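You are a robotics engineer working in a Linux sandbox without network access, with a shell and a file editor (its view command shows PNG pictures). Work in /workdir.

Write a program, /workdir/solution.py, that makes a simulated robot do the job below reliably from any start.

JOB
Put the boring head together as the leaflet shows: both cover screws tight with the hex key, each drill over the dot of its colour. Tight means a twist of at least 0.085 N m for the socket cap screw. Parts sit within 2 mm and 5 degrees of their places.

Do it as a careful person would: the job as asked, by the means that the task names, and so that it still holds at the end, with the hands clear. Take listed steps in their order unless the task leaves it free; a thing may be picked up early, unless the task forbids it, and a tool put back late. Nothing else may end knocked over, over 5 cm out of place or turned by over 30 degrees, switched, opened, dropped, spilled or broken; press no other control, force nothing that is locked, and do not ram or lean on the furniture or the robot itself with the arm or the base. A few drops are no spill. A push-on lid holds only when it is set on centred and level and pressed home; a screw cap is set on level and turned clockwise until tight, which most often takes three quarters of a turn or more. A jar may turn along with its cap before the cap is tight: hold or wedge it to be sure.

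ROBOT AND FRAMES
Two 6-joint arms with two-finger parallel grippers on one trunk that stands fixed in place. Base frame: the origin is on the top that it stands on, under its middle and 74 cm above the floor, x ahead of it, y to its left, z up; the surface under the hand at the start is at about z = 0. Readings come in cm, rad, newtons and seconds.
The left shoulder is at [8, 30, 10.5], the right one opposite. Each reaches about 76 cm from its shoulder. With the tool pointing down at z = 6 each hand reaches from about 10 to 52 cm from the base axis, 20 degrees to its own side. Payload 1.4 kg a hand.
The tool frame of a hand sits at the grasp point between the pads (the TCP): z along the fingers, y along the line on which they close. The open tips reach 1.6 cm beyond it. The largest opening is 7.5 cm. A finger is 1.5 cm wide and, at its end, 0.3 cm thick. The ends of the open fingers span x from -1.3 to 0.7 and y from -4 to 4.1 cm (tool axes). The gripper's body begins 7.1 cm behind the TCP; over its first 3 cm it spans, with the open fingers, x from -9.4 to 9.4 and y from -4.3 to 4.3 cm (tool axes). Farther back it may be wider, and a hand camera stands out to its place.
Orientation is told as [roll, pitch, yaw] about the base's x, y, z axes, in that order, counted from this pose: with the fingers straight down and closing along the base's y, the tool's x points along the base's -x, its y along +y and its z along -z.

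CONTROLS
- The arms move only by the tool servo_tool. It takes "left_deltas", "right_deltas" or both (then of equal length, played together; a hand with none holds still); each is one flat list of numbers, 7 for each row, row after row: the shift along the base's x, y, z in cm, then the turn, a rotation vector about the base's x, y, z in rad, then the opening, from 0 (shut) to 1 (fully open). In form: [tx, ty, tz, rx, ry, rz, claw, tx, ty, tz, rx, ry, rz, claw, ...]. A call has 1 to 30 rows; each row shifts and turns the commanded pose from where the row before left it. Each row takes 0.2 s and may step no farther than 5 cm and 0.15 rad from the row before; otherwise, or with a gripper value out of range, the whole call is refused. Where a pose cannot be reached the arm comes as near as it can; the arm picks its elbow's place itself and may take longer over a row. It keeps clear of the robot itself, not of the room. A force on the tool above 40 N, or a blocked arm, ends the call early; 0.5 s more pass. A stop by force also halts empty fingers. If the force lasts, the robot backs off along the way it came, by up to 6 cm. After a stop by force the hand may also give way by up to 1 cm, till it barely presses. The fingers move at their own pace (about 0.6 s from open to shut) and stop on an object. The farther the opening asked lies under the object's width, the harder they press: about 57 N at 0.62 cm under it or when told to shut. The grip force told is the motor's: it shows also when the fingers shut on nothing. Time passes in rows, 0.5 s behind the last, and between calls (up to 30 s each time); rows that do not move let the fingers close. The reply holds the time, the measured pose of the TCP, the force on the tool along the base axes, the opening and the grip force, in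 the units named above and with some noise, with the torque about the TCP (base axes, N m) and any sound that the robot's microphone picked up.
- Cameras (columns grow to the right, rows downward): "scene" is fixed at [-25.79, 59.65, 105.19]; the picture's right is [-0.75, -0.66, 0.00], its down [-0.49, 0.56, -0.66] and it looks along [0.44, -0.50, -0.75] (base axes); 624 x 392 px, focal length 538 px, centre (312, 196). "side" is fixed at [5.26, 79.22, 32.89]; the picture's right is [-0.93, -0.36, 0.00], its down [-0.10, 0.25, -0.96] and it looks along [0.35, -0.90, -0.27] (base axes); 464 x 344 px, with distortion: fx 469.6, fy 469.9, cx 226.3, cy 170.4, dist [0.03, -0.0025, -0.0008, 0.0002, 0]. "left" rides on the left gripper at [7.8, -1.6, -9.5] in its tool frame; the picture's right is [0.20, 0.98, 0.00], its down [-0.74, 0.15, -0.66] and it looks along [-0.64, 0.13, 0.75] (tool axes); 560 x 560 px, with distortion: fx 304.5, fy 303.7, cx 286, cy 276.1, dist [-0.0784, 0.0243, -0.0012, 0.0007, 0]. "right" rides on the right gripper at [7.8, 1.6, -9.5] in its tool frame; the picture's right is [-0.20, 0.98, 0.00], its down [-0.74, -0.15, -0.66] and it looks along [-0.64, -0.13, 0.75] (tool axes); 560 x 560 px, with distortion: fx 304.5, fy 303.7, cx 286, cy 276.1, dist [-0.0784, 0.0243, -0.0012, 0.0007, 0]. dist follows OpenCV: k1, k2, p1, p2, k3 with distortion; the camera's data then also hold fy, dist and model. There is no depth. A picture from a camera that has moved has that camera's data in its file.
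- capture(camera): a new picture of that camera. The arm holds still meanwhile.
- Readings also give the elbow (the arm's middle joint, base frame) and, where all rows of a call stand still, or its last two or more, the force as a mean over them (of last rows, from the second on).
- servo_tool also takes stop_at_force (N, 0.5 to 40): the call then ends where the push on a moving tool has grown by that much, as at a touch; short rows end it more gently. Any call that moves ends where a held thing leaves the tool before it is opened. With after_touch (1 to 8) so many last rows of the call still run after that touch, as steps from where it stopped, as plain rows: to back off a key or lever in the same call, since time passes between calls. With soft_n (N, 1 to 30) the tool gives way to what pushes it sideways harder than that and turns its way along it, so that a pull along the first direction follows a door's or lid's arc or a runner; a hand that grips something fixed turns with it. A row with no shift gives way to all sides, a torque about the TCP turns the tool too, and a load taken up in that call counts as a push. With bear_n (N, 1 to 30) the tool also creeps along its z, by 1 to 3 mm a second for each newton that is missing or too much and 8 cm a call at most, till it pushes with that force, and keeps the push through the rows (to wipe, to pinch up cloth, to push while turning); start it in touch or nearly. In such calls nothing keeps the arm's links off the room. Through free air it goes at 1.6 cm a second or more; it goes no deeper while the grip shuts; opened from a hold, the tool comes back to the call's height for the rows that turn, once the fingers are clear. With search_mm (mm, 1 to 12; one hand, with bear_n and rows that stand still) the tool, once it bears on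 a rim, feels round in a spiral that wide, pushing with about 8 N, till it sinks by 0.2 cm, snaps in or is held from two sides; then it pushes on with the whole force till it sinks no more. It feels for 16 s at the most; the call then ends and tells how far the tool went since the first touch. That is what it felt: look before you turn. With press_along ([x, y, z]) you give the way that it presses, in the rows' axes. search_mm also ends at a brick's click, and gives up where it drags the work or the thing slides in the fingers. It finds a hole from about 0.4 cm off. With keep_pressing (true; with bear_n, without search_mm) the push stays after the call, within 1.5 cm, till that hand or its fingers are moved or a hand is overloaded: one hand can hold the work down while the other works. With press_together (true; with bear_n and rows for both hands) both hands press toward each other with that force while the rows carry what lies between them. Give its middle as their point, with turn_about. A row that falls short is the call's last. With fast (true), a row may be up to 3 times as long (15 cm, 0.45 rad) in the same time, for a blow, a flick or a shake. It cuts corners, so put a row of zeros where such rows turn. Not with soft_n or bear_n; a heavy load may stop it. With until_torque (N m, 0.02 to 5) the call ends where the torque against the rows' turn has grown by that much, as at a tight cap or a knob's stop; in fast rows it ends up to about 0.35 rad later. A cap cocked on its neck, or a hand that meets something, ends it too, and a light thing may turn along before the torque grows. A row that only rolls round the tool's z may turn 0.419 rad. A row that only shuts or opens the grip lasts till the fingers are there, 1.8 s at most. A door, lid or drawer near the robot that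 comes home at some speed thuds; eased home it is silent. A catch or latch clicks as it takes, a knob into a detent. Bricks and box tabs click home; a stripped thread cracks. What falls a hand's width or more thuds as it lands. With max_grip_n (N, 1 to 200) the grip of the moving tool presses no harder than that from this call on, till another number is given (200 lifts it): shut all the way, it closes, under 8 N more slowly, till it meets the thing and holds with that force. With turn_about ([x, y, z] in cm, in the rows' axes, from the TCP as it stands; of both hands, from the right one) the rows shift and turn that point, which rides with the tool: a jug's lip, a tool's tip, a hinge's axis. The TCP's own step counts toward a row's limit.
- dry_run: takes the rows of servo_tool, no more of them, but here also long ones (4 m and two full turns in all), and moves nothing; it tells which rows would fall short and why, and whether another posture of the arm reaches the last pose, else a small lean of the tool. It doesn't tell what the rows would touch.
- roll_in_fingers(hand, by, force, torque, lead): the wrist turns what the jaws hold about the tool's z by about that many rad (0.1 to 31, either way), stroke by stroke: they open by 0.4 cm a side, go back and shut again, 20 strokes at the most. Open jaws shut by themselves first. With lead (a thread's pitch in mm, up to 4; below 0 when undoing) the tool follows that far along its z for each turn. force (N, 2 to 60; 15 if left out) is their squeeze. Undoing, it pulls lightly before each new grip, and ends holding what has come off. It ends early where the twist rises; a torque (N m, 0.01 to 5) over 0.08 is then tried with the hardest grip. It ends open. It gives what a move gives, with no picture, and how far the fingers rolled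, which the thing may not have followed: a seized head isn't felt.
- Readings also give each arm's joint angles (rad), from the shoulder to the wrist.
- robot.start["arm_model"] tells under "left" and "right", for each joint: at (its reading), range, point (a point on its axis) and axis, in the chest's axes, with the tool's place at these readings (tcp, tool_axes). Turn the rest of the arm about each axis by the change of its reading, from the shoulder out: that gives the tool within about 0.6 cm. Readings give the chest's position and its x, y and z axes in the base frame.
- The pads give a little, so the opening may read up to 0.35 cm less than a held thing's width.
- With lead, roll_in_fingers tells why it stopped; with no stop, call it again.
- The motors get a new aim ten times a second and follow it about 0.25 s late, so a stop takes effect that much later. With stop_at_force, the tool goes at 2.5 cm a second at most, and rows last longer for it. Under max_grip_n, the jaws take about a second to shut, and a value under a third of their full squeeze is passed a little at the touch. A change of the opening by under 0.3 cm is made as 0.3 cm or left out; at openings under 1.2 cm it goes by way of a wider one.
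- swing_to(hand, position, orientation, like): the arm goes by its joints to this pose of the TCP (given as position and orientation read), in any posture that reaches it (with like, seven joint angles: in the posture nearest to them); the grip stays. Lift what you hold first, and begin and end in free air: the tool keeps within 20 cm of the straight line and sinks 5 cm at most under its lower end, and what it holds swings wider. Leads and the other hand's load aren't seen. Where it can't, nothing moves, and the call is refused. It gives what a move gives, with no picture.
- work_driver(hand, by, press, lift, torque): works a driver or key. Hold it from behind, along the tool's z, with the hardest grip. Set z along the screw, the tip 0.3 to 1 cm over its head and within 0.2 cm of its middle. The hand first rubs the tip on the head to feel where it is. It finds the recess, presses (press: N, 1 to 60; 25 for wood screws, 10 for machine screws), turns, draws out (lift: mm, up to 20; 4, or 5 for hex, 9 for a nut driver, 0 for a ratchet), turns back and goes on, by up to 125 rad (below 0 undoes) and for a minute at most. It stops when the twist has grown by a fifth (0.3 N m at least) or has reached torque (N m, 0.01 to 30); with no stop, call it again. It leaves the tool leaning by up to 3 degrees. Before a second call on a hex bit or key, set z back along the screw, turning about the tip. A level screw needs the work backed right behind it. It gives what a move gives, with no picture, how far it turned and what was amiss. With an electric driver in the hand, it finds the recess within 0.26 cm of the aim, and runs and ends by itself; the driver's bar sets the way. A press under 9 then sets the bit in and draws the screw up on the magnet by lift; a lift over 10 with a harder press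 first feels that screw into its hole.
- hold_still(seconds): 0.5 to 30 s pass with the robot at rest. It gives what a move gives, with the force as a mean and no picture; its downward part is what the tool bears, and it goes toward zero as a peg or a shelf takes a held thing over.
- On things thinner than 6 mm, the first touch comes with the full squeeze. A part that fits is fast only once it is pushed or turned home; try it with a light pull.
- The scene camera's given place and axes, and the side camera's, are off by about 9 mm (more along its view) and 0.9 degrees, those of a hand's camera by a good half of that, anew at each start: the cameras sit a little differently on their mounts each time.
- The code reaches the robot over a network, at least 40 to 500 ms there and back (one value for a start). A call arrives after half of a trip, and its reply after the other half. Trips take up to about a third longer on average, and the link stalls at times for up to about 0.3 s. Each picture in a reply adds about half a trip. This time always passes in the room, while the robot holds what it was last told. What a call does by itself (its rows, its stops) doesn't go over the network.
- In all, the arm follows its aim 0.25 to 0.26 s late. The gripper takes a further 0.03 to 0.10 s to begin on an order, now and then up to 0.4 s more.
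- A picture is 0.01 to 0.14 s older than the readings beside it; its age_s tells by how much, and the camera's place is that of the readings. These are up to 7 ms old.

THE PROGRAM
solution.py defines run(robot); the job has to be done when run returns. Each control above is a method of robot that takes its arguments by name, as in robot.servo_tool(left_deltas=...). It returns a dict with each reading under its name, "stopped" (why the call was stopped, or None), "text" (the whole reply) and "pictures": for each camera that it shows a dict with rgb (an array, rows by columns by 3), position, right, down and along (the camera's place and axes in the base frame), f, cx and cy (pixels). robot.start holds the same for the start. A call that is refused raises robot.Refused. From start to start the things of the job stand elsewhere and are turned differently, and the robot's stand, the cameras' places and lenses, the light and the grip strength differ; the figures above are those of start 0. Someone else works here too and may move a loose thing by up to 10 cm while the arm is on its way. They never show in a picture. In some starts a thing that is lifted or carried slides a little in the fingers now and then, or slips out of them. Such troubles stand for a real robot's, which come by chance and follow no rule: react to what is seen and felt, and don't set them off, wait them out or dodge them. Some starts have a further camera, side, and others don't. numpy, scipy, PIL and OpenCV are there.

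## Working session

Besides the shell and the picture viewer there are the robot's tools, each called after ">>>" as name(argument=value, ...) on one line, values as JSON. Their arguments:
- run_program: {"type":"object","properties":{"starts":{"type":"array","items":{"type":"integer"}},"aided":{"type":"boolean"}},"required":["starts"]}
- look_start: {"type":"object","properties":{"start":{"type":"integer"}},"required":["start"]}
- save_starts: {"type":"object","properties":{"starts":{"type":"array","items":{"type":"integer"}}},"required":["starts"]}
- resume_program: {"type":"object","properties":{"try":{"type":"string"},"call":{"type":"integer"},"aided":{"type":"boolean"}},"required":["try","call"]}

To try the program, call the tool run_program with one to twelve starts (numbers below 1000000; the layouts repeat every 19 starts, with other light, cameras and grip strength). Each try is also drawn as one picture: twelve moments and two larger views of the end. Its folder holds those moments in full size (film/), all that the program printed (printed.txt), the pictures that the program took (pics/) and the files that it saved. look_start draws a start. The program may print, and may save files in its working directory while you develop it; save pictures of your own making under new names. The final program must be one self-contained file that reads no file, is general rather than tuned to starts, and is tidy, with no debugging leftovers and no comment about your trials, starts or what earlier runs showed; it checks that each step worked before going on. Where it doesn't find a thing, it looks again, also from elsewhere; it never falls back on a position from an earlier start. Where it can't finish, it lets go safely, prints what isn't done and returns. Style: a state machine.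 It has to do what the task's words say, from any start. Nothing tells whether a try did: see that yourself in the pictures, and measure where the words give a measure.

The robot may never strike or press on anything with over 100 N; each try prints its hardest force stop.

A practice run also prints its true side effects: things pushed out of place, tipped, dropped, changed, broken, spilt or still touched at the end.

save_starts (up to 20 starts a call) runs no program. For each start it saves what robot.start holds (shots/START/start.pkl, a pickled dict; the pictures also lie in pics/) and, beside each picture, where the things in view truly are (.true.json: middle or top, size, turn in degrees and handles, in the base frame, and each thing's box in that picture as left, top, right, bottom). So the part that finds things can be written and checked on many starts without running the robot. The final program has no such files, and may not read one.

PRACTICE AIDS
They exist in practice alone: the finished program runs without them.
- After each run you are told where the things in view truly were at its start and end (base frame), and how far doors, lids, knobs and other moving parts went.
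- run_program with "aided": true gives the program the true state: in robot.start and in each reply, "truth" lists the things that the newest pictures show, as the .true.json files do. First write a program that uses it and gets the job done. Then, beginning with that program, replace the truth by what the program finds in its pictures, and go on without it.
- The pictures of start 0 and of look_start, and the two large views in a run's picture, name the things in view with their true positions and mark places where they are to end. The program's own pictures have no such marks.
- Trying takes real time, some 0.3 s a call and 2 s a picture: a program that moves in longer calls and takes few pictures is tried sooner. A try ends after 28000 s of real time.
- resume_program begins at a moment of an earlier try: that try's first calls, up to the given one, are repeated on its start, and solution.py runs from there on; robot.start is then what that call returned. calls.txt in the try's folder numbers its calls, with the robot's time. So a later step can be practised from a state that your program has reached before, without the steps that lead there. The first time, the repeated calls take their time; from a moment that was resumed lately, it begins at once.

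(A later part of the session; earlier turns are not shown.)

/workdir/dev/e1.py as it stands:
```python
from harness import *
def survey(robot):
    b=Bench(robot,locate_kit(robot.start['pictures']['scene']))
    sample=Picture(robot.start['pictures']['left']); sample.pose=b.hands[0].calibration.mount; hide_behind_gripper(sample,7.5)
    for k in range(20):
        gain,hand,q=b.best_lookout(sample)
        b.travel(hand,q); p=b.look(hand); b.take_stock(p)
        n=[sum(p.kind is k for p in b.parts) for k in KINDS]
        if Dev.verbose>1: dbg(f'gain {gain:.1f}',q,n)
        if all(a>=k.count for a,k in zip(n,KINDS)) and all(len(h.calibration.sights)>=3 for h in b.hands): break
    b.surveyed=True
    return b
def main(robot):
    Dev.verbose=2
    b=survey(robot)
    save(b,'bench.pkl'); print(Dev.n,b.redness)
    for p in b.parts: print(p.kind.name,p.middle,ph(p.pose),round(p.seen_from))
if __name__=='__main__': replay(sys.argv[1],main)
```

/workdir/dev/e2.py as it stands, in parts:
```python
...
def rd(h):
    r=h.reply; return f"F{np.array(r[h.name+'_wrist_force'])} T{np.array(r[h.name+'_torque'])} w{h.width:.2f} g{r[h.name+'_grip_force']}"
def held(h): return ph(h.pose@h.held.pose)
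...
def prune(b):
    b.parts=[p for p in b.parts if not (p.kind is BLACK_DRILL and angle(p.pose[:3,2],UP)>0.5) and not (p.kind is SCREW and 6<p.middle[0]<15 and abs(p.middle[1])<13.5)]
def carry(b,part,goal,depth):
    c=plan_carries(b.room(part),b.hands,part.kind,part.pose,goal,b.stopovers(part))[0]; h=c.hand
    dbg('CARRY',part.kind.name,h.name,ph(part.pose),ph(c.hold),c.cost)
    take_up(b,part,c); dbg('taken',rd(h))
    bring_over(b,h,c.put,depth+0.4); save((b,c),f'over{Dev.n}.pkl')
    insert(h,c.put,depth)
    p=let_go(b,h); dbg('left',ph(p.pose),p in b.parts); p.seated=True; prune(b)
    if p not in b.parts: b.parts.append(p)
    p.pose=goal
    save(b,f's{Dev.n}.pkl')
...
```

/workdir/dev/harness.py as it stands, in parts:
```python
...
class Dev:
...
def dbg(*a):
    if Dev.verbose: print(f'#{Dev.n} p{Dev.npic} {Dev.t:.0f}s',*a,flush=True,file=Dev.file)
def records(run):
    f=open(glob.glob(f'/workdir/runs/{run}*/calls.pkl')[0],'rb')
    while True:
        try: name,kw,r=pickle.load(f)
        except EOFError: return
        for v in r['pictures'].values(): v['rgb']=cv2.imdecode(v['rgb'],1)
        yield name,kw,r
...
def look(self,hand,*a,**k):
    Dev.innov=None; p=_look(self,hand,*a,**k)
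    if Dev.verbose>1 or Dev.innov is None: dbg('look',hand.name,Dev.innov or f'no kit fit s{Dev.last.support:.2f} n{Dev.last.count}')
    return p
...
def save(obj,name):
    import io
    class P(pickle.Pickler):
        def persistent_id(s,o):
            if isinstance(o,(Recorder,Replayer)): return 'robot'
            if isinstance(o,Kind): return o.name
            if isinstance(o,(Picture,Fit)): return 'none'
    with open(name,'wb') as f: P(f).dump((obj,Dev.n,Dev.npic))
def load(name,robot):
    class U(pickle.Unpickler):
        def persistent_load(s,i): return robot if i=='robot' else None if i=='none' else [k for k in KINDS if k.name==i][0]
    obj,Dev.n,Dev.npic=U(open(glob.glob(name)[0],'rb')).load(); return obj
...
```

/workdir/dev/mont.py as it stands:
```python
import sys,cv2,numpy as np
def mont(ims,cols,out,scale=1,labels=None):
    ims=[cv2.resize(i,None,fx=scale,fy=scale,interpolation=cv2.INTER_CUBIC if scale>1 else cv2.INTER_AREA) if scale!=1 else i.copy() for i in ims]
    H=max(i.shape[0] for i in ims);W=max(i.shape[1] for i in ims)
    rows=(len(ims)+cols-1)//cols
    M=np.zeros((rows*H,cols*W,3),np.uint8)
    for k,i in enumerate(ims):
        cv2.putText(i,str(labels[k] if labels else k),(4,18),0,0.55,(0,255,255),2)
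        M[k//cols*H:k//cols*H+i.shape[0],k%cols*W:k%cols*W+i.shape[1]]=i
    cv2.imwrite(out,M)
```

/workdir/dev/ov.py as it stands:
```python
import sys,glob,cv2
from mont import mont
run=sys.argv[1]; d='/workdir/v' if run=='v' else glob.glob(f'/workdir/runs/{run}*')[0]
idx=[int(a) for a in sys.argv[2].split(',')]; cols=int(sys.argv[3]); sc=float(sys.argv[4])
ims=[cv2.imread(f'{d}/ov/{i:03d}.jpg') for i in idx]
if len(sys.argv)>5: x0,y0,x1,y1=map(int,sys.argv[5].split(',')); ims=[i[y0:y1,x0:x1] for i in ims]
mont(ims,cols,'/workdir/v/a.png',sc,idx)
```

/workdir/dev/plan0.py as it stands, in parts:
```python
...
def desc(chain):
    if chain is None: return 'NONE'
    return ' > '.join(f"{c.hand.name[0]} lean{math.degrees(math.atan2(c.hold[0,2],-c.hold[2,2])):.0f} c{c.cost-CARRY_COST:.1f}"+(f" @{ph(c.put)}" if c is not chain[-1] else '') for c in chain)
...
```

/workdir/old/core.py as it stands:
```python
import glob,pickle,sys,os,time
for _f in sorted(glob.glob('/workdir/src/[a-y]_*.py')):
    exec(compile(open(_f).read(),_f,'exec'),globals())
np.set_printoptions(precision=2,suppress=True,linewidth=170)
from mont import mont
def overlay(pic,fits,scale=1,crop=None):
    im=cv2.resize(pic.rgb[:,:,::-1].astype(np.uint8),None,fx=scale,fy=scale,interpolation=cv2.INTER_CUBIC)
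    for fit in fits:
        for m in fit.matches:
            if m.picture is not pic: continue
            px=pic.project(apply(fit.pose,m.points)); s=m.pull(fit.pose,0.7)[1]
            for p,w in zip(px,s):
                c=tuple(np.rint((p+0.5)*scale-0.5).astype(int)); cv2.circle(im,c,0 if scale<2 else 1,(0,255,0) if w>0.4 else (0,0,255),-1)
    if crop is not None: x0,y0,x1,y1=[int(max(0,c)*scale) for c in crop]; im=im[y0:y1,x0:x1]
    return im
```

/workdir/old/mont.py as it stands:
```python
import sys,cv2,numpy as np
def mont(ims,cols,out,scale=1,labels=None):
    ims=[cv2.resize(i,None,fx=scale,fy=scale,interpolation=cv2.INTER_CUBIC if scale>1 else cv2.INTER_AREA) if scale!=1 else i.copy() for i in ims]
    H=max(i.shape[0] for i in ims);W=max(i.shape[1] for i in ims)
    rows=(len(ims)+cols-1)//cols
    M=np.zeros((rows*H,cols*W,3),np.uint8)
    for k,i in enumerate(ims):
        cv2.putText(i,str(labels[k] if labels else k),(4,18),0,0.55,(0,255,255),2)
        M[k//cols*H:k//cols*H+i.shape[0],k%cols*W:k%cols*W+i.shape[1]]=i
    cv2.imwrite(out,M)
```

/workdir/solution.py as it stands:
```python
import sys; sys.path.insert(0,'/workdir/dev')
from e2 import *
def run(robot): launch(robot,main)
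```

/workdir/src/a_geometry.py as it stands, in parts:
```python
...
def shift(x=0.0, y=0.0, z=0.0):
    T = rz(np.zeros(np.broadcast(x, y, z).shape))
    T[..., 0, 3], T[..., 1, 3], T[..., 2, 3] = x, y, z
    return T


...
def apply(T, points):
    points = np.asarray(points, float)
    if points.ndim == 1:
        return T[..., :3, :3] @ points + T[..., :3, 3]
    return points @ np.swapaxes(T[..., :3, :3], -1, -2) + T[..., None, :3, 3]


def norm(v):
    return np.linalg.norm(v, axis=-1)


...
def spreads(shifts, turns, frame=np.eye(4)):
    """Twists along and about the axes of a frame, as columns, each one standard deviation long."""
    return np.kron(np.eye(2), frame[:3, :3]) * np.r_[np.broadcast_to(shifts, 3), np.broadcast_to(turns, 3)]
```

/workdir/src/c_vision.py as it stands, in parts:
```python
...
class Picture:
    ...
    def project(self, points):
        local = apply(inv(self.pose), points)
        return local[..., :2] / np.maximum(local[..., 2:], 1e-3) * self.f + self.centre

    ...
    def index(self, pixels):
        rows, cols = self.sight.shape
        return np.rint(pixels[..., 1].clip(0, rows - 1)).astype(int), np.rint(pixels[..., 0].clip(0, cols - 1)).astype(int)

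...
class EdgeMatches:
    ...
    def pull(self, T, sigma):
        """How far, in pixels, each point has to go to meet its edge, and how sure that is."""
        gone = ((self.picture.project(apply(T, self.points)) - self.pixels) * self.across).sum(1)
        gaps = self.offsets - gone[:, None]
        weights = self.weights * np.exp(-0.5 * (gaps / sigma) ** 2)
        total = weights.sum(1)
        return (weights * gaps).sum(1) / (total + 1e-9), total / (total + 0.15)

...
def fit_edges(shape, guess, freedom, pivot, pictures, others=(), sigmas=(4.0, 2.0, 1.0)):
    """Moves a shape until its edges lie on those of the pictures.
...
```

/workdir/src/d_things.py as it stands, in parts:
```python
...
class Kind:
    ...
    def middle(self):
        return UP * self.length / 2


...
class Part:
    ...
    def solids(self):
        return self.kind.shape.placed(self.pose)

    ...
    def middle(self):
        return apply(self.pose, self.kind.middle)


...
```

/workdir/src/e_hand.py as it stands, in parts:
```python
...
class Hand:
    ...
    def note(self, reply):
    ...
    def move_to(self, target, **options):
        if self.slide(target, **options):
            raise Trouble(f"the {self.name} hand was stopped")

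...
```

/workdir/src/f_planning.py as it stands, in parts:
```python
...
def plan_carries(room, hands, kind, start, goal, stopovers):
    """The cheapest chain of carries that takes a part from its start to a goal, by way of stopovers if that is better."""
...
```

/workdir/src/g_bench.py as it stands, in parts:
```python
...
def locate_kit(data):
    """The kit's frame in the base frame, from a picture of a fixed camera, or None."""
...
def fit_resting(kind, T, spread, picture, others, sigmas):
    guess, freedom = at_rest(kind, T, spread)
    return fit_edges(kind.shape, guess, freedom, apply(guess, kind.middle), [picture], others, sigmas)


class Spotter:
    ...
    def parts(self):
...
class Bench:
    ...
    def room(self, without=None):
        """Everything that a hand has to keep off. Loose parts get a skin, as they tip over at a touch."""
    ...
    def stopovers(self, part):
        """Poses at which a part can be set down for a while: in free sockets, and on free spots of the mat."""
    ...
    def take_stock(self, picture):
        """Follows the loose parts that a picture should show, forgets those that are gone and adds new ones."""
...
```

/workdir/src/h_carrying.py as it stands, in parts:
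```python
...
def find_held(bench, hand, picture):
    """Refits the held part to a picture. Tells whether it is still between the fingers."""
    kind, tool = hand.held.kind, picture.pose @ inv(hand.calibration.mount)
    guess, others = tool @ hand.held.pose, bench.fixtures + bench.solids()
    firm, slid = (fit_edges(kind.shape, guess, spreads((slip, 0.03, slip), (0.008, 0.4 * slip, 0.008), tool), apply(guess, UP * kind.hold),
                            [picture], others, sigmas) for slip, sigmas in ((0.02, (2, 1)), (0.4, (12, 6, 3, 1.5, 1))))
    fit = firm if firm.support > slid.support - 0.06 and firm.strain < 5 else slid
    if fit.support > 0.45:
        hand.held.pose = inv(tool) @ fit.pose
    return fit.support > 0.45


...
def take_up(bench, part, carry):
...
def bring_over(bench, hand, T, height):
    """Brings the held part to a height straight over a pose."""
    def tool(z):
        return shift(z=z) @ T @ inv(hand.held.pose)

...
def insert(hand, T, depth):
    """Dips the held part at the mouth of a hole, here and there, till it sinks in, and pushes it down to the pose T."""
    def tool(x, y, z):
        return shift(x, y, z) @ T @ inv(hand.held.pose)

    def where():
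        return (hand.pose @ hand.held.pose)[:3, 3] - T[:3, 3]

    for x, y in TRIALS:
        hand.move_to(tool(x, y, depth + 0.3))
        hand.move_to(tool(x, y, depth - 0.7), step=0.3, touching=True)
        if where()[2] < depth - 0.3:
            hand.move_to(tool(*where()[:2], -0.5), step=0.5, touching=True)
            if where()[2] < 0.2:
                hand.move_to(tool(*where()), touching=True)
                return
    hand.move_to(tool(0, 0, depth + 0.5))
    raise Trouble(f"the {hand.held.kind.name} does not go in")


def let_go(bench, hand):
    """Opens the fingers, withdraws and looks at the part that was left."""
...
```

```bash
cd /workdir; cut -c1-200 runs/013_start3/log.txt
```

```text
#68 p22 0s CARRY spindle left [8.14 17.23 0.81] t0.3 h41 [1.01 0.00 4.67] t165.0 h180 2.718881128287871
#80 p24 142s taken F[-0.8 -0.9 -2.7] T[-0.03 -0.07  0.03] w1.54 g50.9
#81 p25 142s held True firm s0.62 n142 e3.0 slid s0.62 [ 0.02 -0.01  0.  ] [ 0.1  0.6 -0. ] [-0.04  0.02 -0.04] [-0.3  0.4  0.1] [8.07 17.19 4.18] t1.7 h-21
#84 p26 146s held True firm s0.64 n137 e1.4 slid s0.65 [-0.01  0.02  0.02] [ 0.4  0.2 -0. ] [ 0.   -0.01 -0.01] [-0.1  0.5  0. ] [-0.01 -4.64 5.74] t0.8 h-94
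#86 p27 148s held True firm s0.61 n136 e0.7 slid s0.61 [-0.01  0.01  0.01] [ 0.1  0.  -0. ] [-0.    0.   -0.01] [-0.1  0.3  0. ] [-0.04 -4.88 3.50] t0.5 h-67
#88 p27 151s   touch [-0.   -4.8   2.44] [-0.06 -4.77 2.56] t0.4 h-101 F[ 1.5 -1.   1.6] T[0.04 0.03 0.04] w1.54 g50.9
#89 p27 152s   touch [-0.06 -4.77  1.58] [-0.04 -4.76 2.09] t0.3 h-166 F[ 2.8 -3.1  9.8] T[ 0.23 -0.08  0.  ] w1.52 g51.0
#90 p27 153s   touch [-0.04 -4.76  2.09] [-0.01 -4.77 2.21] t0.4 h-174 F[-5.5  4.6 -3.2] T[ 0.08 -0.03  0.03] w1.52 g51.5
#93 p28 155s left [-0.05 -4.72 2.20] t0.2 h-8 True
#93 p28 155s CARRY spindle left [-14.32 16.16 0.97] t0.8 h103 [1.01 0.00 4.67] t165.0 h180 2.7584183339588213
#105 p30 168s taken F[-1.4 -0.7 -4.2] T[-0.04 -0.04  0.02] w1.50 g51.2
#106 p31 168s held True firm s0.62 n144 e1.2 slid s0.63 [ 0.1   0.02 -0.09] [-0.1  0.7 -0. ] [ 0.   -0.    0.02] [ 0.3 -0.2 -0.1] [-14.35 16.54 4.44] t1.2 h36
#109 p32 173s held True firm s0.61 n142 e0.8 slid s0.61 [ 0.02 -0.04 -0.02] [0.8 0.3 0. ] [ 0.01 -0.    0.  ] [0.  0.3 0. ] [0.13 -1.49 5.76] t0.4 h-57
#111 p33 174s held True firm s0.61 n142 e0.4 slid s0.60 [ 0.01 -0.01 -0.  ] [0.5 0.2 0. ] [ 0. -0. -0.] [ 0.   0.1 -0. ] [0.04 -1.63 3.51] t0.4 h-69
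#113 p33 177s   touch [-0.   -1.6   2.44] [0.03 -1.58 2.94] t0.3 h-166 F[ 2.  -2.3 10.4] T[ 0.04 -0.13  0.01] w1.50 g52.0
#115 p33 180s   touch [-0.   -1.6   2.44] [0.04 -1.59 2.91] t0.6 h137 F[ 2.7 -1.7 13.1] T[ 0.06 -0.13  0.  ] w1.50 g50.6
#117 p33 182s   touch [ 0.07 -1.6   2.44] [0.09 -1.55 2.90] t0.5 h116 F[ 0.2 -2.4 12.9] T[ 0.05 -0.17 -0.02] w1.50 g51.3
#119 p33 184s   touch [-0.06 -1.54  2.44] [-0.02 -1.44 2.45] t0.1 h-120 F[ 2.4 -2.   0.2] T[0.04 0.05 0.02] w1.50 g51.4
#120 p33 185s   touch [-0.02 -1.44  1.58] [0.00 -1.41 2.01] t0.1 h-119 F[ 3.6 -2.4 10.1] T[ 0.18 -0.03 -0.03] w1.50 g51.2
#121 p33 186s   touch [ 0.   -1.41  2.01] [0.00 -1.42 2.06] t0.1 h-162 F[-5.3  4.1 -1.8] T[ 0.   -0.04 -0.01] w1.50 g51.0
#124 p34 188s left [-0.06 -1.52 2.14] t0.5 h-48 True
#124 p34 188s CARRY spindle left [7.34 24.68 0.92] t1.0 h33 [1.01 0.00 4.67] t165.0 h180 2.7277488926254416
#136 p36 202s taken F[-2.2  1.4 -4.5] T[-0.03 -0.08 -0.02] w1.52 g50.5
#137 p37 202s held True firm s0.58 n139 e1.2 slid s0.58 [ 0.1   0.02 -0.06] [-0.2  1.8  0. ] [-0. -0.  0.] [ 0.4  0.3 -0.1] [7.41 24.71 4.24] t1.0 h38
#140 p38 207s held True firm s0.59 n138 e1.9 slid s0.61 [-0.01  0.02  0.03] [0.8 0.5 0. ] [ 0.01  0.   -0.01] [ 0.1  0.8 -0. ] [0.12 1.86 5.61] t0.8 h-66
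#143 p39 210s held True firm s0.62 n134 e1.1 slid s0.61 [-0. -0.  0.] [0.5 0.2 0. ] [-0.   -0.01 -0.01] [ 0.1  0.4 -0. ] [0.01 1.70 3.64] t0.7 h-77
#145 p39 213s   touch [-0.    1.6   2.44] [-0.04 1.58 2.96] t0.2 h134 F[ 1.3 -0.6 12.8] T[ 0.02 -0.1  -0.03] w1.52 g50.4
#147 p39 215s   touch [-0.    1.6   2.44] [0.09 1.58 2.94] t0.3 h127 F[ 0.8 -0.7 14.5] T[ 0.06 -0.14 -0.01] w1.52 g51.0
#149 p39 217s   touch [0.07 1.6  2.44] [0.09 1.60 2.93] t0.5 h138 F[ 1.4 -0.3 14.3] T[ 0.04 -0.18 -0.03] w1.52 g50.9
#151 p39 219s   touch [-0.06  1.66  2.44] [-0.06 1.67 2.53] t0.2 h-169 F[ 0.6 -0.1  1.3] T[ 0.02  0.06 -0.02] w1.52 g51.0
#152 p39 220s   touch [-0.06  1.67  1.58] [-0.07 1.65 2.04] t0.2 h-138 F[-1.3  1.   9.8] T[ 0.13 -0.07 -0.09] w1.52 g50.8
#153 p39 221s   touch [-0.07  1.65  2.04] [-0.01 1.67 2.09] t0.2 h-168 F[-3.9  3.9 -1.2] T[ 0.01 -0.05  0.02] w1.52 g50.8
#156 p40 223s left [-0.04 1.69 2.18] t0.3 h-57 True
#156 p40 223s CARRY spindle left [-15.96 27.24 0.90] t0.6 h52 [-0.51 0.00 4.77] t172.5 h0 3.9084992342004687
#165 p42 236s taken F[ 0.3 -0.5 -2.8] T[ 0.04 -0.05 -0.07] w1.51 g50.8
#166 p43 236s held True firm s0.61 n124 e1.2 slid s0.62 [ 0.02  0.03 -0.07] [-0.3  0.3 -0. ] [-0.02  0.01 -0.01] [-0.3  0.1 -0. ] [-15.70 27.37 4.19] t0.3 h142
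#169 p44 240s held True firm s0.61 n116 e0.7 slid s0.60 [-0.    0.02 -0.04] [-0.3  0.1  0. ] [ 0. -0. -0.] [0.  0.3 0. ] [0.03 4.77 5.82] t0.1 h-0
#171 p45 241s held True firm s0.57 n90 e0.6 slid s0.57 [ 0.   -0.02  0.05] [ 0.1 -0.  -0. ] [-0.01  0.   -0.01] [-0.1  0.2 -0. ] [0.04 4.76 3.71] t0.2 h86
#173 p45 244s   touch [-0.    4.8   2.44] [-0.02 4.75 2.47] t0.4 h56 F[-1.5  0.6  0. ] T[0.02 0.05 0.03] w1.51 g51.2
#174 p45 245s   touch [-0.02  4.75  1.58] [-0.14 4.63 2.06] t0.9 h72 F[1.1 0.7 9.9] T[ 0.24 -0.23  0.04] w1.51 g51.4
#175 p45 246s   touch [-0.14  4.63  2.06] [-0.11 4.62 2.15] t0.7 h80 F[-1.6  1.9 -0.1] T[-0.05 -0.09 -0.05] w1.51 g51.4
#178 p46 248s left [-0.01 4.73 2.14] t0.6 h106 True
#178 p46 248s CARRY spindle left [12.27 30.98 0.90] t0.3 h35 [1.01 0.00 4.67] t165.0 h180 2.755295765779761
#188 p48 260s taken F[-2.1 -0.1 -3.9] T[-0.01 -0.05 -0.01] w1.50 g51.1
#189 p49 260s held True firm s0.65 n145 e0.8 slid s0.65 [ 0.05  0.02 -0.03] [-0.2  0.7  0. ] [-0.01  0.01 -0.01] [-0.2  0.1  0. ] [12.38 30.99 4.07] t1.1 h9
#192 p50 264s held True firm s0.58 n140 e1.1 slid s0.58 [ 0.03 -0.07 -0.04] [ 1.4  0.5 -0. ] [-0.   -0.   -0.01] [ 0.   0.5 -0. ] [-0.02 8.19 5.68] t0.5 h-62
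#194 p51 266s held True firm s0.61 n142 e0.6 slid s0.61 [ 0.02 -0.03 -0.02] [0.7 0.3 0. ] [-0.   -0.01 -0.  ] [ 0.   0.2 -0. ] [0.01 8.11 3.56] t0.3 h-89
#196 p51 269s   touch [0.   8.   2.44] [-0.05 8.00 2.49] t0.3 h-121 F[0.7 0.5 1.1] T[ 0.05  0.05 -0.02] w1.50 g51.2
#197 p51 270s   touch [-0.05  8.    1.58] [-0.08 8.02 1.99] t0.4 h-162 F[ 2.3 -0.1 11.8] T[ 0.15  0.02 -0.09] w1.50 g51.0
#198 p51 271s   touch [-0.08  8.02  1.99] [-0.04 8.01 2.12] t0.4 h-155 F[-4.7  3.5 -0.5] T[ 0.01 -0.05 -0.01] w1.50 g51.1
#201 p52 273s left [-0.04 8.08 2.16] t0.5 h-71 True
#201 p52 273s CARRY cover right [10.80 -0.01 1.84] t0.4 h16 [0.47 0.00 1.67] t157.5 h180 3.2122258613417425
#213 p54 294s taken F[-9.6 -6.9 -5.1] T[ 0.08 -0.06  0.02] w5.36 g50.9
#214 p55 294s held True firm s0.74 n345 e5.6 slid s0.76 [-0.   -0.04  0.04] [-0.   0.5  0. ] [-0.04 -0.01 -0.14] [-0.1  0.3  0.2] [10.84 -0.02 5.65] t0.6 h-18
#217 p56 297s held True firm s0.78 n352 e0.2 slid s0.78 [ 0. -0.  0.] [-0.  0. -0.] [-0.    0.01 -0.  ] [-0.  0.  0.] [0.02 -0.25 8.02] t0.4 h70
#220 p57 299s held True firm s0.78 n353 e0.2 slid s0.78 [ 0.  0. -0.] [ 0. -0. -0.] [-0. -0.  0.] [-0.  0.  0.] [-0.02 -0.03 7.89] t0.1 h105
#222 p57 302s   touch [ 0.   -0.    6.55] [0.08 -0.02 6.72] t0.0 h120 F[0.5 0.9 0.4] T[-0.07  0.03  0.03] w5.36 g51.0
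#223 p57 304s   touch [ 0.08 -0.02  3.6 ] [0.03 -0.02 4.91] t0.9 h-93 F[-1.6 -3.6 21.6] T[-0.42  0.2   0.02] w5.36 g51.1
#225 p57 307s   touch [ 0.   -0.    6.55] [-0.02 0.05 6.62] t0.3 h-25 F[ 3.7  3.6 -0.7] T[0.   0.03 0.05] w5.36 g51.2
#226 p57 309s   touch [-0.02  0.05  3.6 ] [-0.05 0.04 4.25] t0.2 h-68 F[ 0.2 -0.9  7.8] T[-0.25  0.35  0.06] w5.36 g50.5
#227 p57 310s   touch [-0.05  0.04  4.25] [0.02 0.05 4.44] t0.4 h-88 F[-4.4 -6.5 -4.3] T[ 0.13 -0.01  0.02] w5.36 g50.7
#230 p58 312s left [-0.02 -0.09 4.20] t0.7 h26 True
```

```bash
cd /workdir; ls runs/013_start3/*.pkl | tr '\n' ' '; sed -i 's/hand.move_to(tool(\*where()), touching=True)/hand.move_to(tool(*(where() - 0.15 * UP)), touching=True)/' src/h_carrying.py
cat > dev/e3.py <<'E'
from e2 import *
def main(robot):
    Dev.verbose=1
    b=load('/workdir/runs/013_start3/s230.pkl',robot)
    dbg([(p.kind.name,ph(p.pose)) for p in b.parts if p.kind in (SCREW,KEY,PIN)])
    for n,(kind,goal) in list(enumerate(PLACES))[7:9]:
        part=min([p for p in b.parts if p.kind is kind and not p.seated],key=lambda p:norm(p.middle-goal[:3,3]))
        carry(b,part,goal,0.8)
E
sed -i 's/from e2/from e3/' solution.py
```

```text
runs/013_start3/calls.pkl runs/013_start3/over111.pkl runs/013_start3/over143.pkl runs/013_start3/over171.pkl runs/013_start3/over194.pkl runs/013_start3/over220.pkl runs/013_start3/over86.pkl runs/013_start3/s124.pkl runs/013_start3/s156.pkl runs/013_start3/s178.pkl runs/013_start3/s201.pkl runs/013_start3/s230.pkl runs/013_start3/s93.pkl 
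```

>>> resume_program(try="013_start3", call=230, aided=true)

```text
start 3: the program ran to its end; ended at 375 s after 46 calls; force stops 0; side effects: none; picture: runs/014_start3/film.png
truly, at the start (base frame, cm): geared spindle middle [40.6, 22.2, 3.5], turned -77.0 degrees; red dowel drill middle [34.5, -18.0, 4.1], turned -90.0 degrees; geared spindle middle [44.8, 36.0, 3.5], turned -28.0 degrees; black dowel drill middle [34.5, -22.4, 4.1], turned -90.0 degrees; geared spindle middle [39.9, 29.7, 3.5], turned -78.0 degrees; red dowel drill middle [29.5, -26.8, 4.1], turned -90.0 degrees; geared spindle middle [21.6, 14.2, 3.5], turned 78.0 degrees; black dowel drill middle [29.5, -18.0, 4.1], turned -90.0 degrees; geared spindle middle [18.2, 21.3, 3.5], turned 65.0 degrees; red dowel drill middle [34.5, -26.8, 4.1], turned -90.0 degrees; geared spindle middle [16.6, 32.3, 3.5], turned 171.0 degrees; black dowel drill middle [29.5, -22.4, 4.1], turned -90.0 degrees; gear cover plate middle [43.3, 5.0, 2.2], turned -89.0 degrees; brass index pin middle [17.6, 13.8, 3.4], turned 12.0 degrees; socket cap screw middle [18.6, 1.0, 1.3], turned -141.0 degrees; socket cap screw middle [19.7, 3.8, 1.3], turned 54.0 degrees
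truly, at the end (base frame, cm): geared spindle middle [32.5, 0.2, 4.7], turned -134.0 degrees; red dowel drill middle [34.5, -18.0, 4.1], turned -90.0 degrees; geared spindle middle [32.5, 13.0, 4.7], turned -107.0 degrees; black dowel drill middle [34.5, -22.4, 4.1], turned -90.0 degrees; geared spindle middle [32.5, 6.6, 4.7], turned -156.0 degrees; red dowel drill middle [29.5, -26.8, 4.1], turned -90.0 degrees; geared spindle middle [32.5, -3.0, 4.7], turned 52.0 degrees; black dowel drill middle [29.5, -18.0, 4.1], turned -90.0 degrees; geared spindle middle [32.5, 3.4, 4.7], turned -8.0 degrees; red dowel drill middle [34.5, -26.8, 4.1], turned -90.0 degrees; geared spindle middle [32.5, 9.8, 4.7], turned -150.0 degrees; black dowel drill middle [29.5, -22.4, 4.1], turned -90.0 degrees; gear cover plate middle [32.5, 5.0, 4.5], turned -90.0 degrees; brass index pin middle [17.6, 13.8, 3.4], turned 12.0 degrees; socket cap screw middle [19.4, -16.7, 1.3], turned -33.0 degrees; socket cap screw middle [22.7, 16.5, 1.3], turned -33.0 degrees
real 108s cpu 6s calls 276 pics 70
```

```bash
cd /workdir; cut -c1-300 runs/014_start3/log.txt
```

```text
#230 p58 0s [('key', '[10.66 -27.10 0.98] t0.6 h176'), ('screw', '[-14.74 -3.54 1.18] t80.3 h-23'), ('index pin', '[-14.87 8.79 0.89] t0.8 h159'), ('screw', '[-11.82 -1.25 1.18] t80.1 h178')]
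#230 p58 0s CARRY screw left [-11.82 -1.25 1.18] t80.1 h178 [-1.99 0.00 1.57] t97.5 h0 3.762477271804166
#240 p60 330s taken F[ 2.5 -3.3 -0.7] T[-0.02 -0.06 -0.01] w0.85 g51.1
#241 p61 330s held True firm s0.81 n7 e0.8 slid s0.81 [ 0.05 -0.   -0.07] [0.  0.4 0. ] [-0.01 -0.   -0.01] [-0.  0. -0.] [-11.84 -1.19 4.47] t80.2 h177
#243 p62 334s held True firm s0.76 n7 e0.6 slid s0.79 [-0.   -0.04 -0.04] [ 1.7 -0.   0. ] [-0.01 -0.   -0.01] [0. 0. 0.] [-10.24 10.48 4.86] t80.3 h90
#245 p63 335s held True firm s0.77 n7 e0.2 slid s0.78 [-0.   -0.02 -0.03] [ 1.7 -0.   0. ] [-0.  0. -0.] [0. 0. 0.] [-10.09 10.53 2.40] t80.1 h90
#247 p63 338s   touch [-10.    10.51   1.29] [-9.88 10.38 1.36] t80.2 h90 F[0.7 0.7 2.1] T[0.   0.05 0.06] w0.85 g51.6
#248 p63 339s   touch [-9.88 10.38  0.69] [-9.87 10.41 1.03] t79.9 h90 F[ 0.1 -1.7 15.5] T[-0.26 -0.16 -0.09] w0.85 g50.7
#249 p63 340s   touch [-9.87 10.41  0.88] [-9.84 10.43 1.06] t79.8 h90 F[ 0.9 -1.3  9. ] T[-0.19 -0.16 -0.03] w0.85 g51.2
#252 p64 342s left [-9.82 10.51 1.17] t79.9 h90 True
#252 p64 342s CARRY screw right [-14.83 -3.70 1.17] t80.3 h-18 [1.99 0.00 1.57] t97.5 h180 3.8886655579035247
#264 p66 362s taken F[-2.  -0.9 -1.8] T[ 0.06 -0.03 -0.05] w0.85 g50.5
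#265 p67 362s held True firm s0.64 n50 e0.7 slid s0.76 [ 0.15 -0.09 -0.35] [1.3 4.2 0. ] [-0.16 -0.05  0.36] [ 0.   4.5 -0.2] [-14.54 -3.84 4.20] t84.7 h-17
#267 p68 367s held True firm s0.74 n57 e0.3 slid s0.76 [ 0.02  0.13 -0.14] [ 1.5 -0.   0.1] [0.   0.   0.01] [-0. -0.  0.] [-13.13 -22.64 4.70] t80.1 h90
#269 p69 368s held True firm s0.75 n56 e0.3 slid s0.75 [ 0.02  0.13 -0.14] [ 1.4 -0.   0.1] [-0. -0.  0.] [-0.  -0.   0.1] [-13.01 -22.41 2.51] t80.0 h90
#271 p69 371s   touch [-13.   -22.49   1.29] [-13.00 -22.47 1.34] t80.1 h90 F[0.6 1.  1.3] T[0.   0.   0.02] w0.84 g51.0
#272 p69 372s   touch [-13.   -22.47   0.69] [-13.05 -22.53 0.88] t80.4 h90 F[-0.9 -0.5  8.7] T[-0.2   0.08  0.05] w0.84 g51.0
#273 p69 373s   touch [-13.05 -22.53   0.73] [-13.06 -22.53 0.87] t80.4 h90 F[ 1.9  1.4 11.4] T[-0.26  0.08 -0.03] w0.84 g51.1
#276 p70 375s left [-13.08 -22.53 0.85] t81.7 h91 True
```

```bash
cd /workdir/dev; python ov.py 014 60,61,66,67 4 1.5 400,360,720,640
```

```text
(no output)
```

View /workdir/v/a.png

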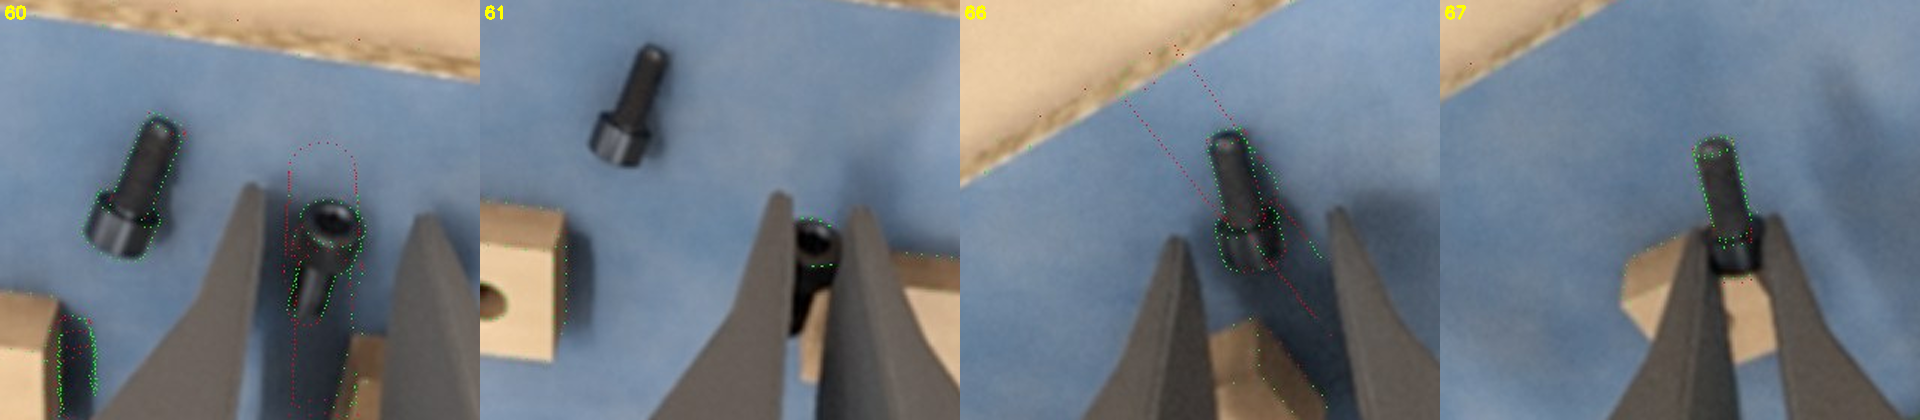

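```bash
cd /workdir; python - <<'E'
s=open('src/h_carrying.py').read()
a=s.index('    firm, slid ='); b=s.index('    fit = firm if')
s=s[:a]+'''    pivot, downward = apply(guess, UP * kind.hold), np.r_[UP - tool[:3, 1] * tool[2, 1], 0, 0, 0]
    firm = fit_edges(kind.shape, guess, spreads(0.025, 0.008, tool), pivot, [picture], others, (2, 1))
    slid = fit_edges(kind.shape, guess, np.c_[spreads((0.07, 0.04, 0.07), (0.012, 0.15, 0.012), tool), 0.4 * downward], pivot,
                     [picture], others, (12, 6, 3, 1.5, 1))
'''+s[b:]
s+='''def set_down(hand, T):
    hand.move_to(shift(z=-0.2) @ T @ inv(hand.held.pose), step=0.3, touching=True)


'''
open('src/h_carrying.py','w').write(s)
s=open('dev/e2.py').read()
a=s.index('def carry('); b=s.index('def main')
s=s[:a]+'''from plan0 import desc
def carry(b,part,goal,depth):
  while True:
    ch=plan_carries(b.room(part),b.hands,part.kind,part.pose,goal,b.stopovers(part)); c=ch[0]; h=c.hand
    dbg('CARRY',part.kind.name,ph(part.pose),desc(ch))
    take_up(b,part,c); dbg('taken',rd(h))
    if len(ch)==1: break
    bring_over(b,h,c.put,0.4); set_down(h,c.put); part=let_go(b,h); prune(b); dbg('left',ph(part.pose),part in b.parts)
  bring_over(b,h,c.put,depth+0.4); save((b,c),f'over{Dev.n}.pkl')
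  insert(h,c.put,depth)
  p=let_go(b,h); dbg('left',ph(p.pose),p in b.parts); p.seated=True; prune(b)
  if p not in b.parts: b.parts.append(p)
  p.pose=goal
  save(b,f's{Dev.n}.pkl')
'''+s[b:]
s=s.replace("not (p.kind is SCREW and 6<p.middle[0]<15 and abs(p.middle[1])<13.5)","not (p.kind is SCREW and 6<p.middle[0]<15 and abs(p.middle[1])<13.5)")
open('dev/e2.py','w').write(s)
E
```

```text
(no output)
```

>>> resume_program(try="013_start3", call=230, aided=true)

```text
start 3: the program ran to its end; ended at 419 s after 88 calls; force stops 0; side effects: none; picture: runs/015_start3/film.png
truly, at the start (base frame, cm): geared spindle middle [40.6, 22.2, 3.5], turned -77.0 degrees; red dowel drill middle [34.5, -18.0, 4.1], turned -90.0 degrees; geared spindle middle [44.8, 36.0, 3.5], turned -28.0 degrees; black dowel drill middle [34.5, -22.4, 4.1], turned -90.0 degrees; geared spindle middle [39.9, 29.7, 3.5], turned -78.0 degrees; red dowel drill middle [29.5, -26.8, 4.1], turned -90.0 degrees; geared spindle middle [21.6, 14.2, 3.5], turned 78.0 degrees; black dowel drill middle [29.5, -18.0, 4.1], turned -90.0 degrees; geared spindle middle [18.2, 21.3, 3.5], turned 65.0 degrees; red dowel drill middle [34.5, -26.8, 4.1], turned -90.0 degrees; geared spindle middle [16.6, 32.3, 3.5], turned 171.0 degrees; black dowel drill middle [29.5, -22.4, 4.1], turned -90.0 degrees; gear cover plate middle [43.3, 5.0, 2.2], turned -89.0 degrees; brass index pin middle [17.6, 13.8, 3.4], turned 12.0 degrees; socket cap screw middle [18.6, 1.0, 1.3], turned -141.0 degrees; socket cap screw middle [19.7, 3.8, 1.3], turned 54.0 degrees
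truly, at the end (base frame, cm): geared spindle middle [32.5, 0.2, 4.7], turned -134.0 degrees; red dowel drill middle [34.5, -18.0, 4.1], turned -90.0 degrees; geared spindle middle [32.5, 13.0, 4.7], turned -107.0 degrees; black dowel drill middle [34.5, -22.4, 4.1], turned -90.0 degrees; geared spindle middle [32.5, 6.6, 4.7], turned -156.0 degrees; red dowel drill middle [29.5, -26.8, 4.1], turned -90.0 degrees; geared spindle middle [32.5, -3.0, 4.7], turned 52.0 degrees; black dowel drill middle [29.5, -18.0, 4.1], turned -90.0 degrees; geared spindle middle [32.5, 3.4, 4.7], turned -8.0 degrees; red dowel drill middle [34.5, -26.8, 4.1], turned -90.0 degrees; geared spindle middle [32.5, 9.8, 4.7], turned -150.0 degrees; black dowel drill middle [29.5, -22.4, 4.1], turned -90.0 degrees; gear cover plate middle [32.5, 5.0, 4.5], turned -90.0 degrees; brass index pin middle [17.6, 13.8, 3.4], turned 12.0 degrees; socket cap screw middle [32.6, -6.0, 5.3], turned -78.0 degrees; socket cap screw middle [32.5, 16.2, 5.0], turned -177.0 degrees
real 230s cpu 7s calls 318 pics 82
```

```bash
cd /workdir; cut -c1-200 runs/015_start3/log.txt; ls runs/015_start3/*.pkl
```

```text
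#230 p58 0s [('key', '[10.66 -27.10 0.98] t0.6 h176'), ('screw', '[-14.74 -3.54 1.18] t80.3 h-23'), ('index pin', '[-14.87 8.79 0.89] t0.8 h159'), ('screw', '[-11.82 -1.25 1.18] t80.1 h178')]
#230 p58 0s CARRY screw [-11.82 -1.25 1.18] t80.1 h178 l lean83 c1.3 @[-10.00 10.51 1.19] t80.2 h90 > l lean-60 c2.9
#240 p60 330s taken F[-0.4  1.3 -2.7] T[-0.04 -0.01 -0.01] w0.86 g51.2
#241 p61 330s held True firm s0.74 n7 e3.1 slid s0.78 [-0.02 -0.03  0.08] [-0.  0.  0.] [-0.06  0.01 -0.04] [-0.  0. -0.] [-11.95 -1.10 4.47] t80.2 h178
#243 p62 334s held True firm s0.77 n8 e1.2 slid s0.78 [-0.01  0.01  0.04] [ 0.1 -0.   0. ] [-0.02  0.   -0.02] [-0. -0. -0.] [-10.24 10.45 4.89] t80.4 h90
#246 p63 336s held True firm s0.65 n7 e0.1 slid s0.69 [0.   0.01 0.01] [ 1.4 -0.   0.1] [ 0.  0. -0.] [0. 0. 0.] [-9.90 10.50 1.52] t80.1 h90
#247 p63 337s   touch [-10.    10.51   0.99] [-9.89 10.60 1.09] t80.1 h90 F[ 0.2 -2.1  5.3] T[-0.08 -0.05  0.02] w0.86 g51.3
#250 p64 339s left [-9.92 10.64 1.17] t79.8 h89 True
#250 p64 339s CARRY screw [-9.92 10.64 1.17] t79.8 h89 l lean-60 c2.9
#258 p66 352s taken F[ 0.1  0.4 -3. ] T[-0.04 -0.07 -0.05] w0.85 g51.1
#259 p67 352s held True firm s0.68 n39 e0.9 slid s0.80 [-0.06  0.04 -0.27] [ 9.2  0.1 -0.6] [-0.13  0.06  0.25] [-0.4 -9.4  0.5] [-9.87 10.69 4.15] t70.9 h89
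#261 p68 357s held True firm s0.76 n38 e0.6 slid s0.76 [ 0.03  0.   -0.01] [-0.4 -1.9  0. ] [-0.01 -0.    0.  ] [-0.1 -0.   0.1] [0.01 11.17 7.78] t0.5 h44
#263 p69 358s held True firm s0.76 n36 e0.4 slid s0.75 [ 0.06 -0.02 -0.01] [ 0.7  2.4 -0. ] [0.   0.   0.01] [-0.1 -0.1  0.1] [0.03 11.26 5.27] t0.2 h-137
#265 p69 361s   touch [ 0.  11.2  4.2] [0.40 11.11 4.74] t1.6 h165 F[ 0.6 -1.3  1.8] T[ 0.03 -0.08  0.  ] w0.85 g50.8
#267 p69 363s   touch [ 0.  11.2  4.2] [0.34 11.05 4.55] t1.1 h173 F[0.7 1.3 1.6] T[-0.02  0.04 -0.02] w0.85 g50.8
#268 p69 364s   touch [ 0.34 11.05  3.6 ] [0.35 11.21 3.84] t0.6 h-120 F[-10.    2.4  12.1] T[-0.06 -0.14  0.15] w0.85 g51.2
#269 p69 365s   touch [ 0.35 11.21  3.69] [0.35 11.20 3.89] t0.5 h-124 F[-7.8  0.  11.6] T[ 0.11 -0.1   0.11] w0.85 g51.2
#272 p70 367s left [0.35 11.17 3.97] t1.2 h174 True
#272 p70 367s CARRY screw [-14.83 -3.70 1.17] t80.3 h-18 r lean-82 c1.4 @[-13.00 -22.49 1.19] t80.2 h90 > r lean-60 c2.5
#284 p72 385s taken F[ 0.5 -1.7 -3.2] T[ 0.06 -0.03  0.01] w0.84 g51.4
#285 p73 385s held True firm s0.62 n50 e0.9 slid s0.73 [ 0.08 -0.05 -0.25] [ 1.7  5.4 -0.1] [-0.07 -0.02  0.28] [-0.   5.7  0.1] [-14.63 -3.64 4.67] t85.9 h-18
#287 p74 390s held True firm s0.74 n55 e0.4 slid s0.75 [ 0.01  0.07 -0.06] [ 1.   0.  -0.1] [-0.01  0.    0.01] [-0.  0.  0.] [-13.10 -22.45 5.00] t80.3 h90
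#289 p75 392s held True firm s0.73 n56 e0.5 slid s0.74 [ 0.01  0.04 -0.05] [-0.3  0.  -0. ] [-0.01 -0.01  0.  ] [-0.  -0.   0.1] [-13.07 -22.55 1.59] t80.2 h90
#290 p75 393s   touch [-13.   -22.49   0.99] [-13.02 -22.55 0.98] t80.3 h90 F[0.6 0.6 7.6] T[-0.16  0.09 -0.02] w0.84 g50.9
#293 p76 395s left [-13.05 -22.69 1.18] t80.4 h91 True
#293 p76 395s CARRY screw [-13.05 -22.69 1.18] t80.4 h91 r lean-60 c2.6
#304 p78 406s taken F[-0.6  0.2 -3.2] T[ 0.07 -0.04  0.01] w0.91 g49.2
#305 p79 406s held True firm s0.68 n38 e1.9 slid s0.81 [ 0.06  0.04 -0.25] [18.1  0.   0.5] [-0.17 -0.05  0.21] [  0.4 -18.2  -0.4] [-13.04 -22.50 3.81] t62.0 h92
#307 p80 409s held True firm s0.71 n39 e0.5 slid s0.81 [ 0.03  0.01 -0.07] [ 5.5 -6.  -0.1] [ 0.03 -0.02  0.08] [ 0.3 -8.1 -0.2] [0.25 -11.17 7.50] t8.1 h-140
#311 p81 412s held True firm s0.68 n43 e0.5 slid s0.68 [ 0.01 -0.02 -0.14] [ 10.9 -11.8  -0.6] [-0.01  0.    0.01] [ 0.1 -0.  -0.1] [-0.24 -11.32 5.26] t0.4 h8
#313 p81 415s   touch [  0.  -11.2   4.2] [0.06 -11.09 4.51] t0.1 h-26 F[-0.7 -1.  10. ] T[-0.2   0.23 -0.05] w0.85 g51.1
#314 p81 416s   touch [  0.06 -11.09   3.6 ] [0.34 -10.74 4.22] t1.0 h-131 F[-3.1 -2.5 11.1] T[-0.23  0.18  0.  ] w0.84 g51.4
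#315 p81 417s   touch [  0.34 -10.74   4.07] [0.45 -10.63 4.31] t0.2 h-135 F[-4.5 -5.   1.1] T[-0.03  0.05  0.05] w0.84 g51.4
#318 p82 419s left [0.45 -10.63 4.31] t0.2 h-135 True
runs/015_start3/calls.pkl
runs/015_start3/over263.pkl
runs/015_start3/over311.pkl
runs/015_start3/s272.pkl
runs/015_start3/s318.pkl
```

```bash
cd /workdir/dev; python ov.py 015 66,67,68,69,70,78,79,80,81,82 5 1.3 420,380,700,660
```

```text
(no output)
```

View /workdir/v/a.png

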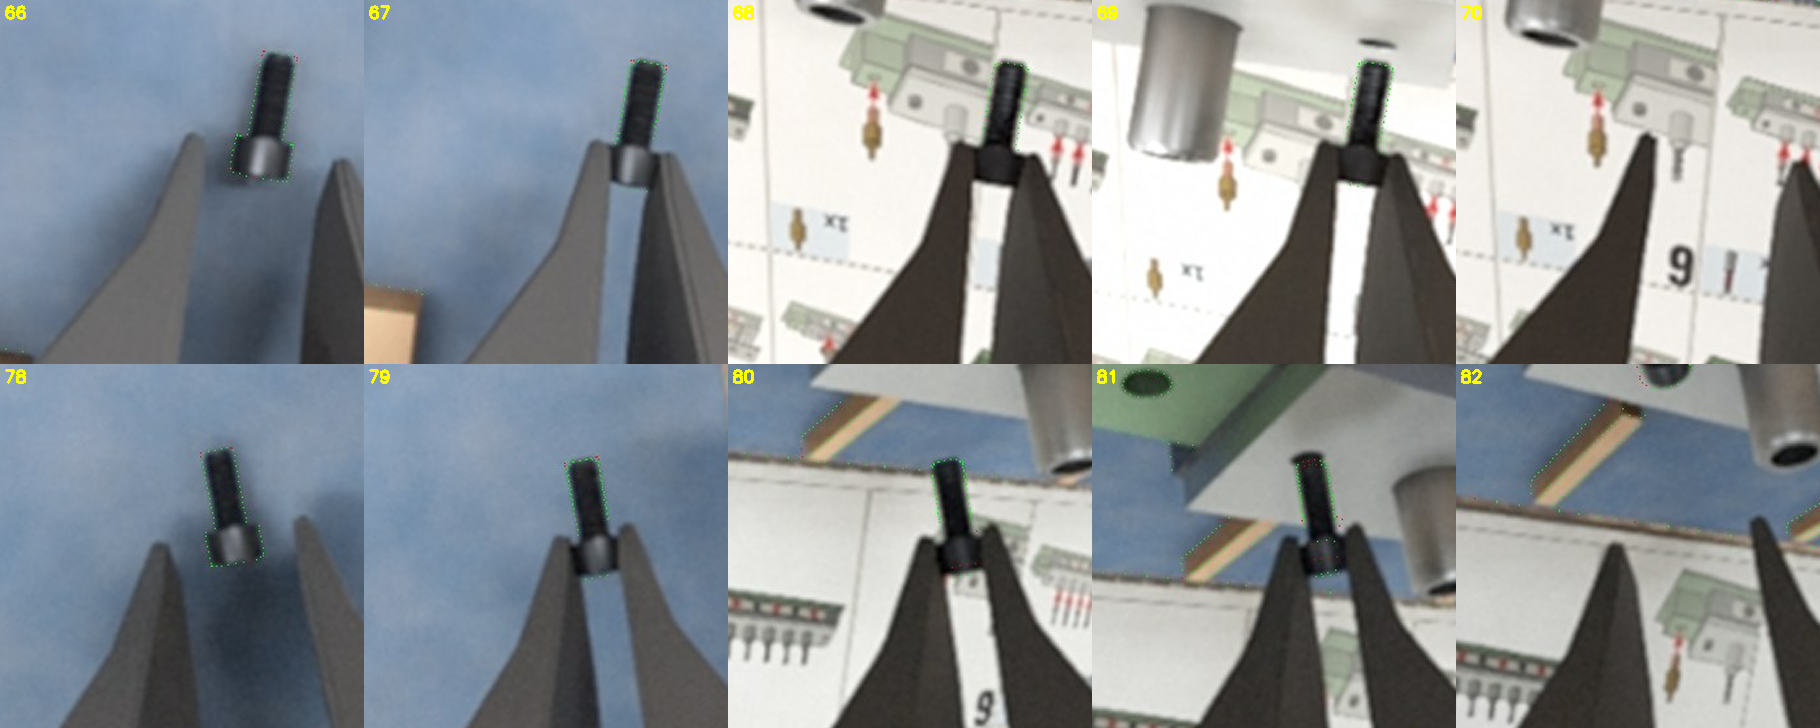

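```bash
cd /workdir/dev; cat > walk.py <<'E'
from harness import *
def walk(run,pkl=None,stock=True):
    g=records(run)
    class R:
        start=next(g)[2]
        def capture(camera): return R.pic
    b=load(glob.glob(f'/workdir/runs/{pkl}')[0],R) if pkl else Bench(R,locate_kit(R.start['pictures']['scene']))
    if isinstance(b,tuple): b=b[0]
    Dev.draw=False; Dev.verbose=0
    for h in b.hands: h.held=None
    for name,kw,r in g:
        if name!='capture':
            if 'left_position' in r:
                for h in b.hands: h.note(r)
            continue
        R.pic=r; h=[h for h in b.hands if h.name==kw['camera']][0]; h.mount_fits=max(h.mount_fits,6) if h.width<2 else h.mount_fits
        p=b.look(h)
        if stock: b.take_stock(p)
        yield b,h,p
def residuals(kind,f,p):
    m=f.matches[0]; gap,sure=m.pull(f.pose,1.5); P=m.points; r=np.hypot(P[:,0],P[:,1]); base=p.project(apply(f.pose,P))
    dr=((p.project(apply(f.pose,P*(1.01,1.01,1)))-base)*m.across).sum(1)/(0.01*r); dz=((p.project(apply(f.pose,P+(0,0,0.01)))-base)*m.across).sum(1)/0.01
    return P,r,gap,sure,dr,dz
E
cat > dims4.py <<'E'
from walk import *
for b,h,p in walk('015','013*/s230.pkl'):
  if h.width<1.5: continue
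  for q in b.parts:
    if q.kind is SCREW and norm(q.middle-p.eye)<19:
      f=fit_resting(q.kind,q.pose,0.4,p,b.fixtures+b.solids(q),(2,1,1))
      if f.count<25: continue
      P,r,gap,sure,dr,dz=residuals(SCREW,f,p); s=''
      for nm,k,d in (('tip',P[:,2]<0.01,dz),('shaft',(r<0.4)&(P[:,2]>0.1)&(P[:,2]<1.39),dr),('under',(r>0.4)&(abs(P[:,2]-1.4)<0.01),dz),('head',(r>0.4)&(P[:,2]>1.41)&(P[:,2]<1.99),dr),('top',P[:,2]>1.99,dz)):
        if k.sum(): s+=f' {nm} {(gap*d*sure)[k].sum()/((d*d*sure)[k].sum()+1e-9)*10:+.2f} s{sure[k].mean():.1f}'
      print(Dev.npic,f'd{norm(q.middle-p.eye):.0f} s{f.support:.2f}',s)
E
python dims4.py; python - <<'E'
import cv2,glob
fs=sorted(glob.glob('/workdir/runs/015_start3/pics/*.png')); print(len(fs),fs[:3])
E
```

```text
59 d16 s0.75  tip +0.09 s0.8 shaft -0.01 s0.8 under +0.10 s0.8 head -0.22 s0.8 top -0.21 s0.8
59 d17 s0.77  tip +0.93 s0.8 shaft -0.12 s0.9 under -0.02 s0.8 head -0.12 s0.8 top -0.22 s0.8
60 d13 s0.68  tip +0.17 s0.7 shaft -0.05 s0.8 under +0.02 s0.8 head -0.23 s0.8 top -0.35 s0.8
60 d14 s0.53  tip +1.47 s0.3 shaft -0.04 s0.6 under +0.20 s0.5 head -0.14 s0.6 top +0.01 s0.8
64 d17 s0.76  tip +1.21 s0.8 shaft -0.04 s0.9 under +0.00 s0.9 head -0.14 s0.9 top -0.24 s0.8
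65 d16 s0.76  tip +0.51 s0.8 shaft -0.30 s0.8 under -0.12 s0.8 head -0.14 s0.9 top -0.18 s0.8
66 d13 s0.71  tip +0.44 s0.7 shaft -0.26 s0.8 under -0.03 s0.8 head -0.19 s0.8 top -0.23 s0.8
71 d17 s0.72  tip +0.12 s0.8 shaft -0.05 s0.8 under +0.14 s0.8 head -0.25 s0.9 top -0.40 s0.8
72 d14 s0.60  tip +0.24 s0.8 shaft +0.00 s0.7 under -0.23 s0.7 head -0.33 s0.7 top -0.49 s0.6
76 d16 s0.71  tip +0.26 s0.8 shaft -0.09 s0.8 under +0.01 s0.8 head -0.24 s0.9 top -0.53 s0.8
77 d17 s0.78  tip +0.36 s0.8 shaft -0.30 s0.8 under -0.06 s0.8 head -0.18 s0.8 top -0.20 s0.8
78 d14 s0.69  tip +0.39 s0.8 shaft -0.32 s0.8 under +0.18 s0.8 head -0.21 s0.8 top -0.40 s0.7
25 ['/workdir/runs/015_start3/pics/266_right.png', '/workdir/runs/015_start3/pics/270_left.png', '/workdir/runs/015_start3/pics/273_left.png']
```

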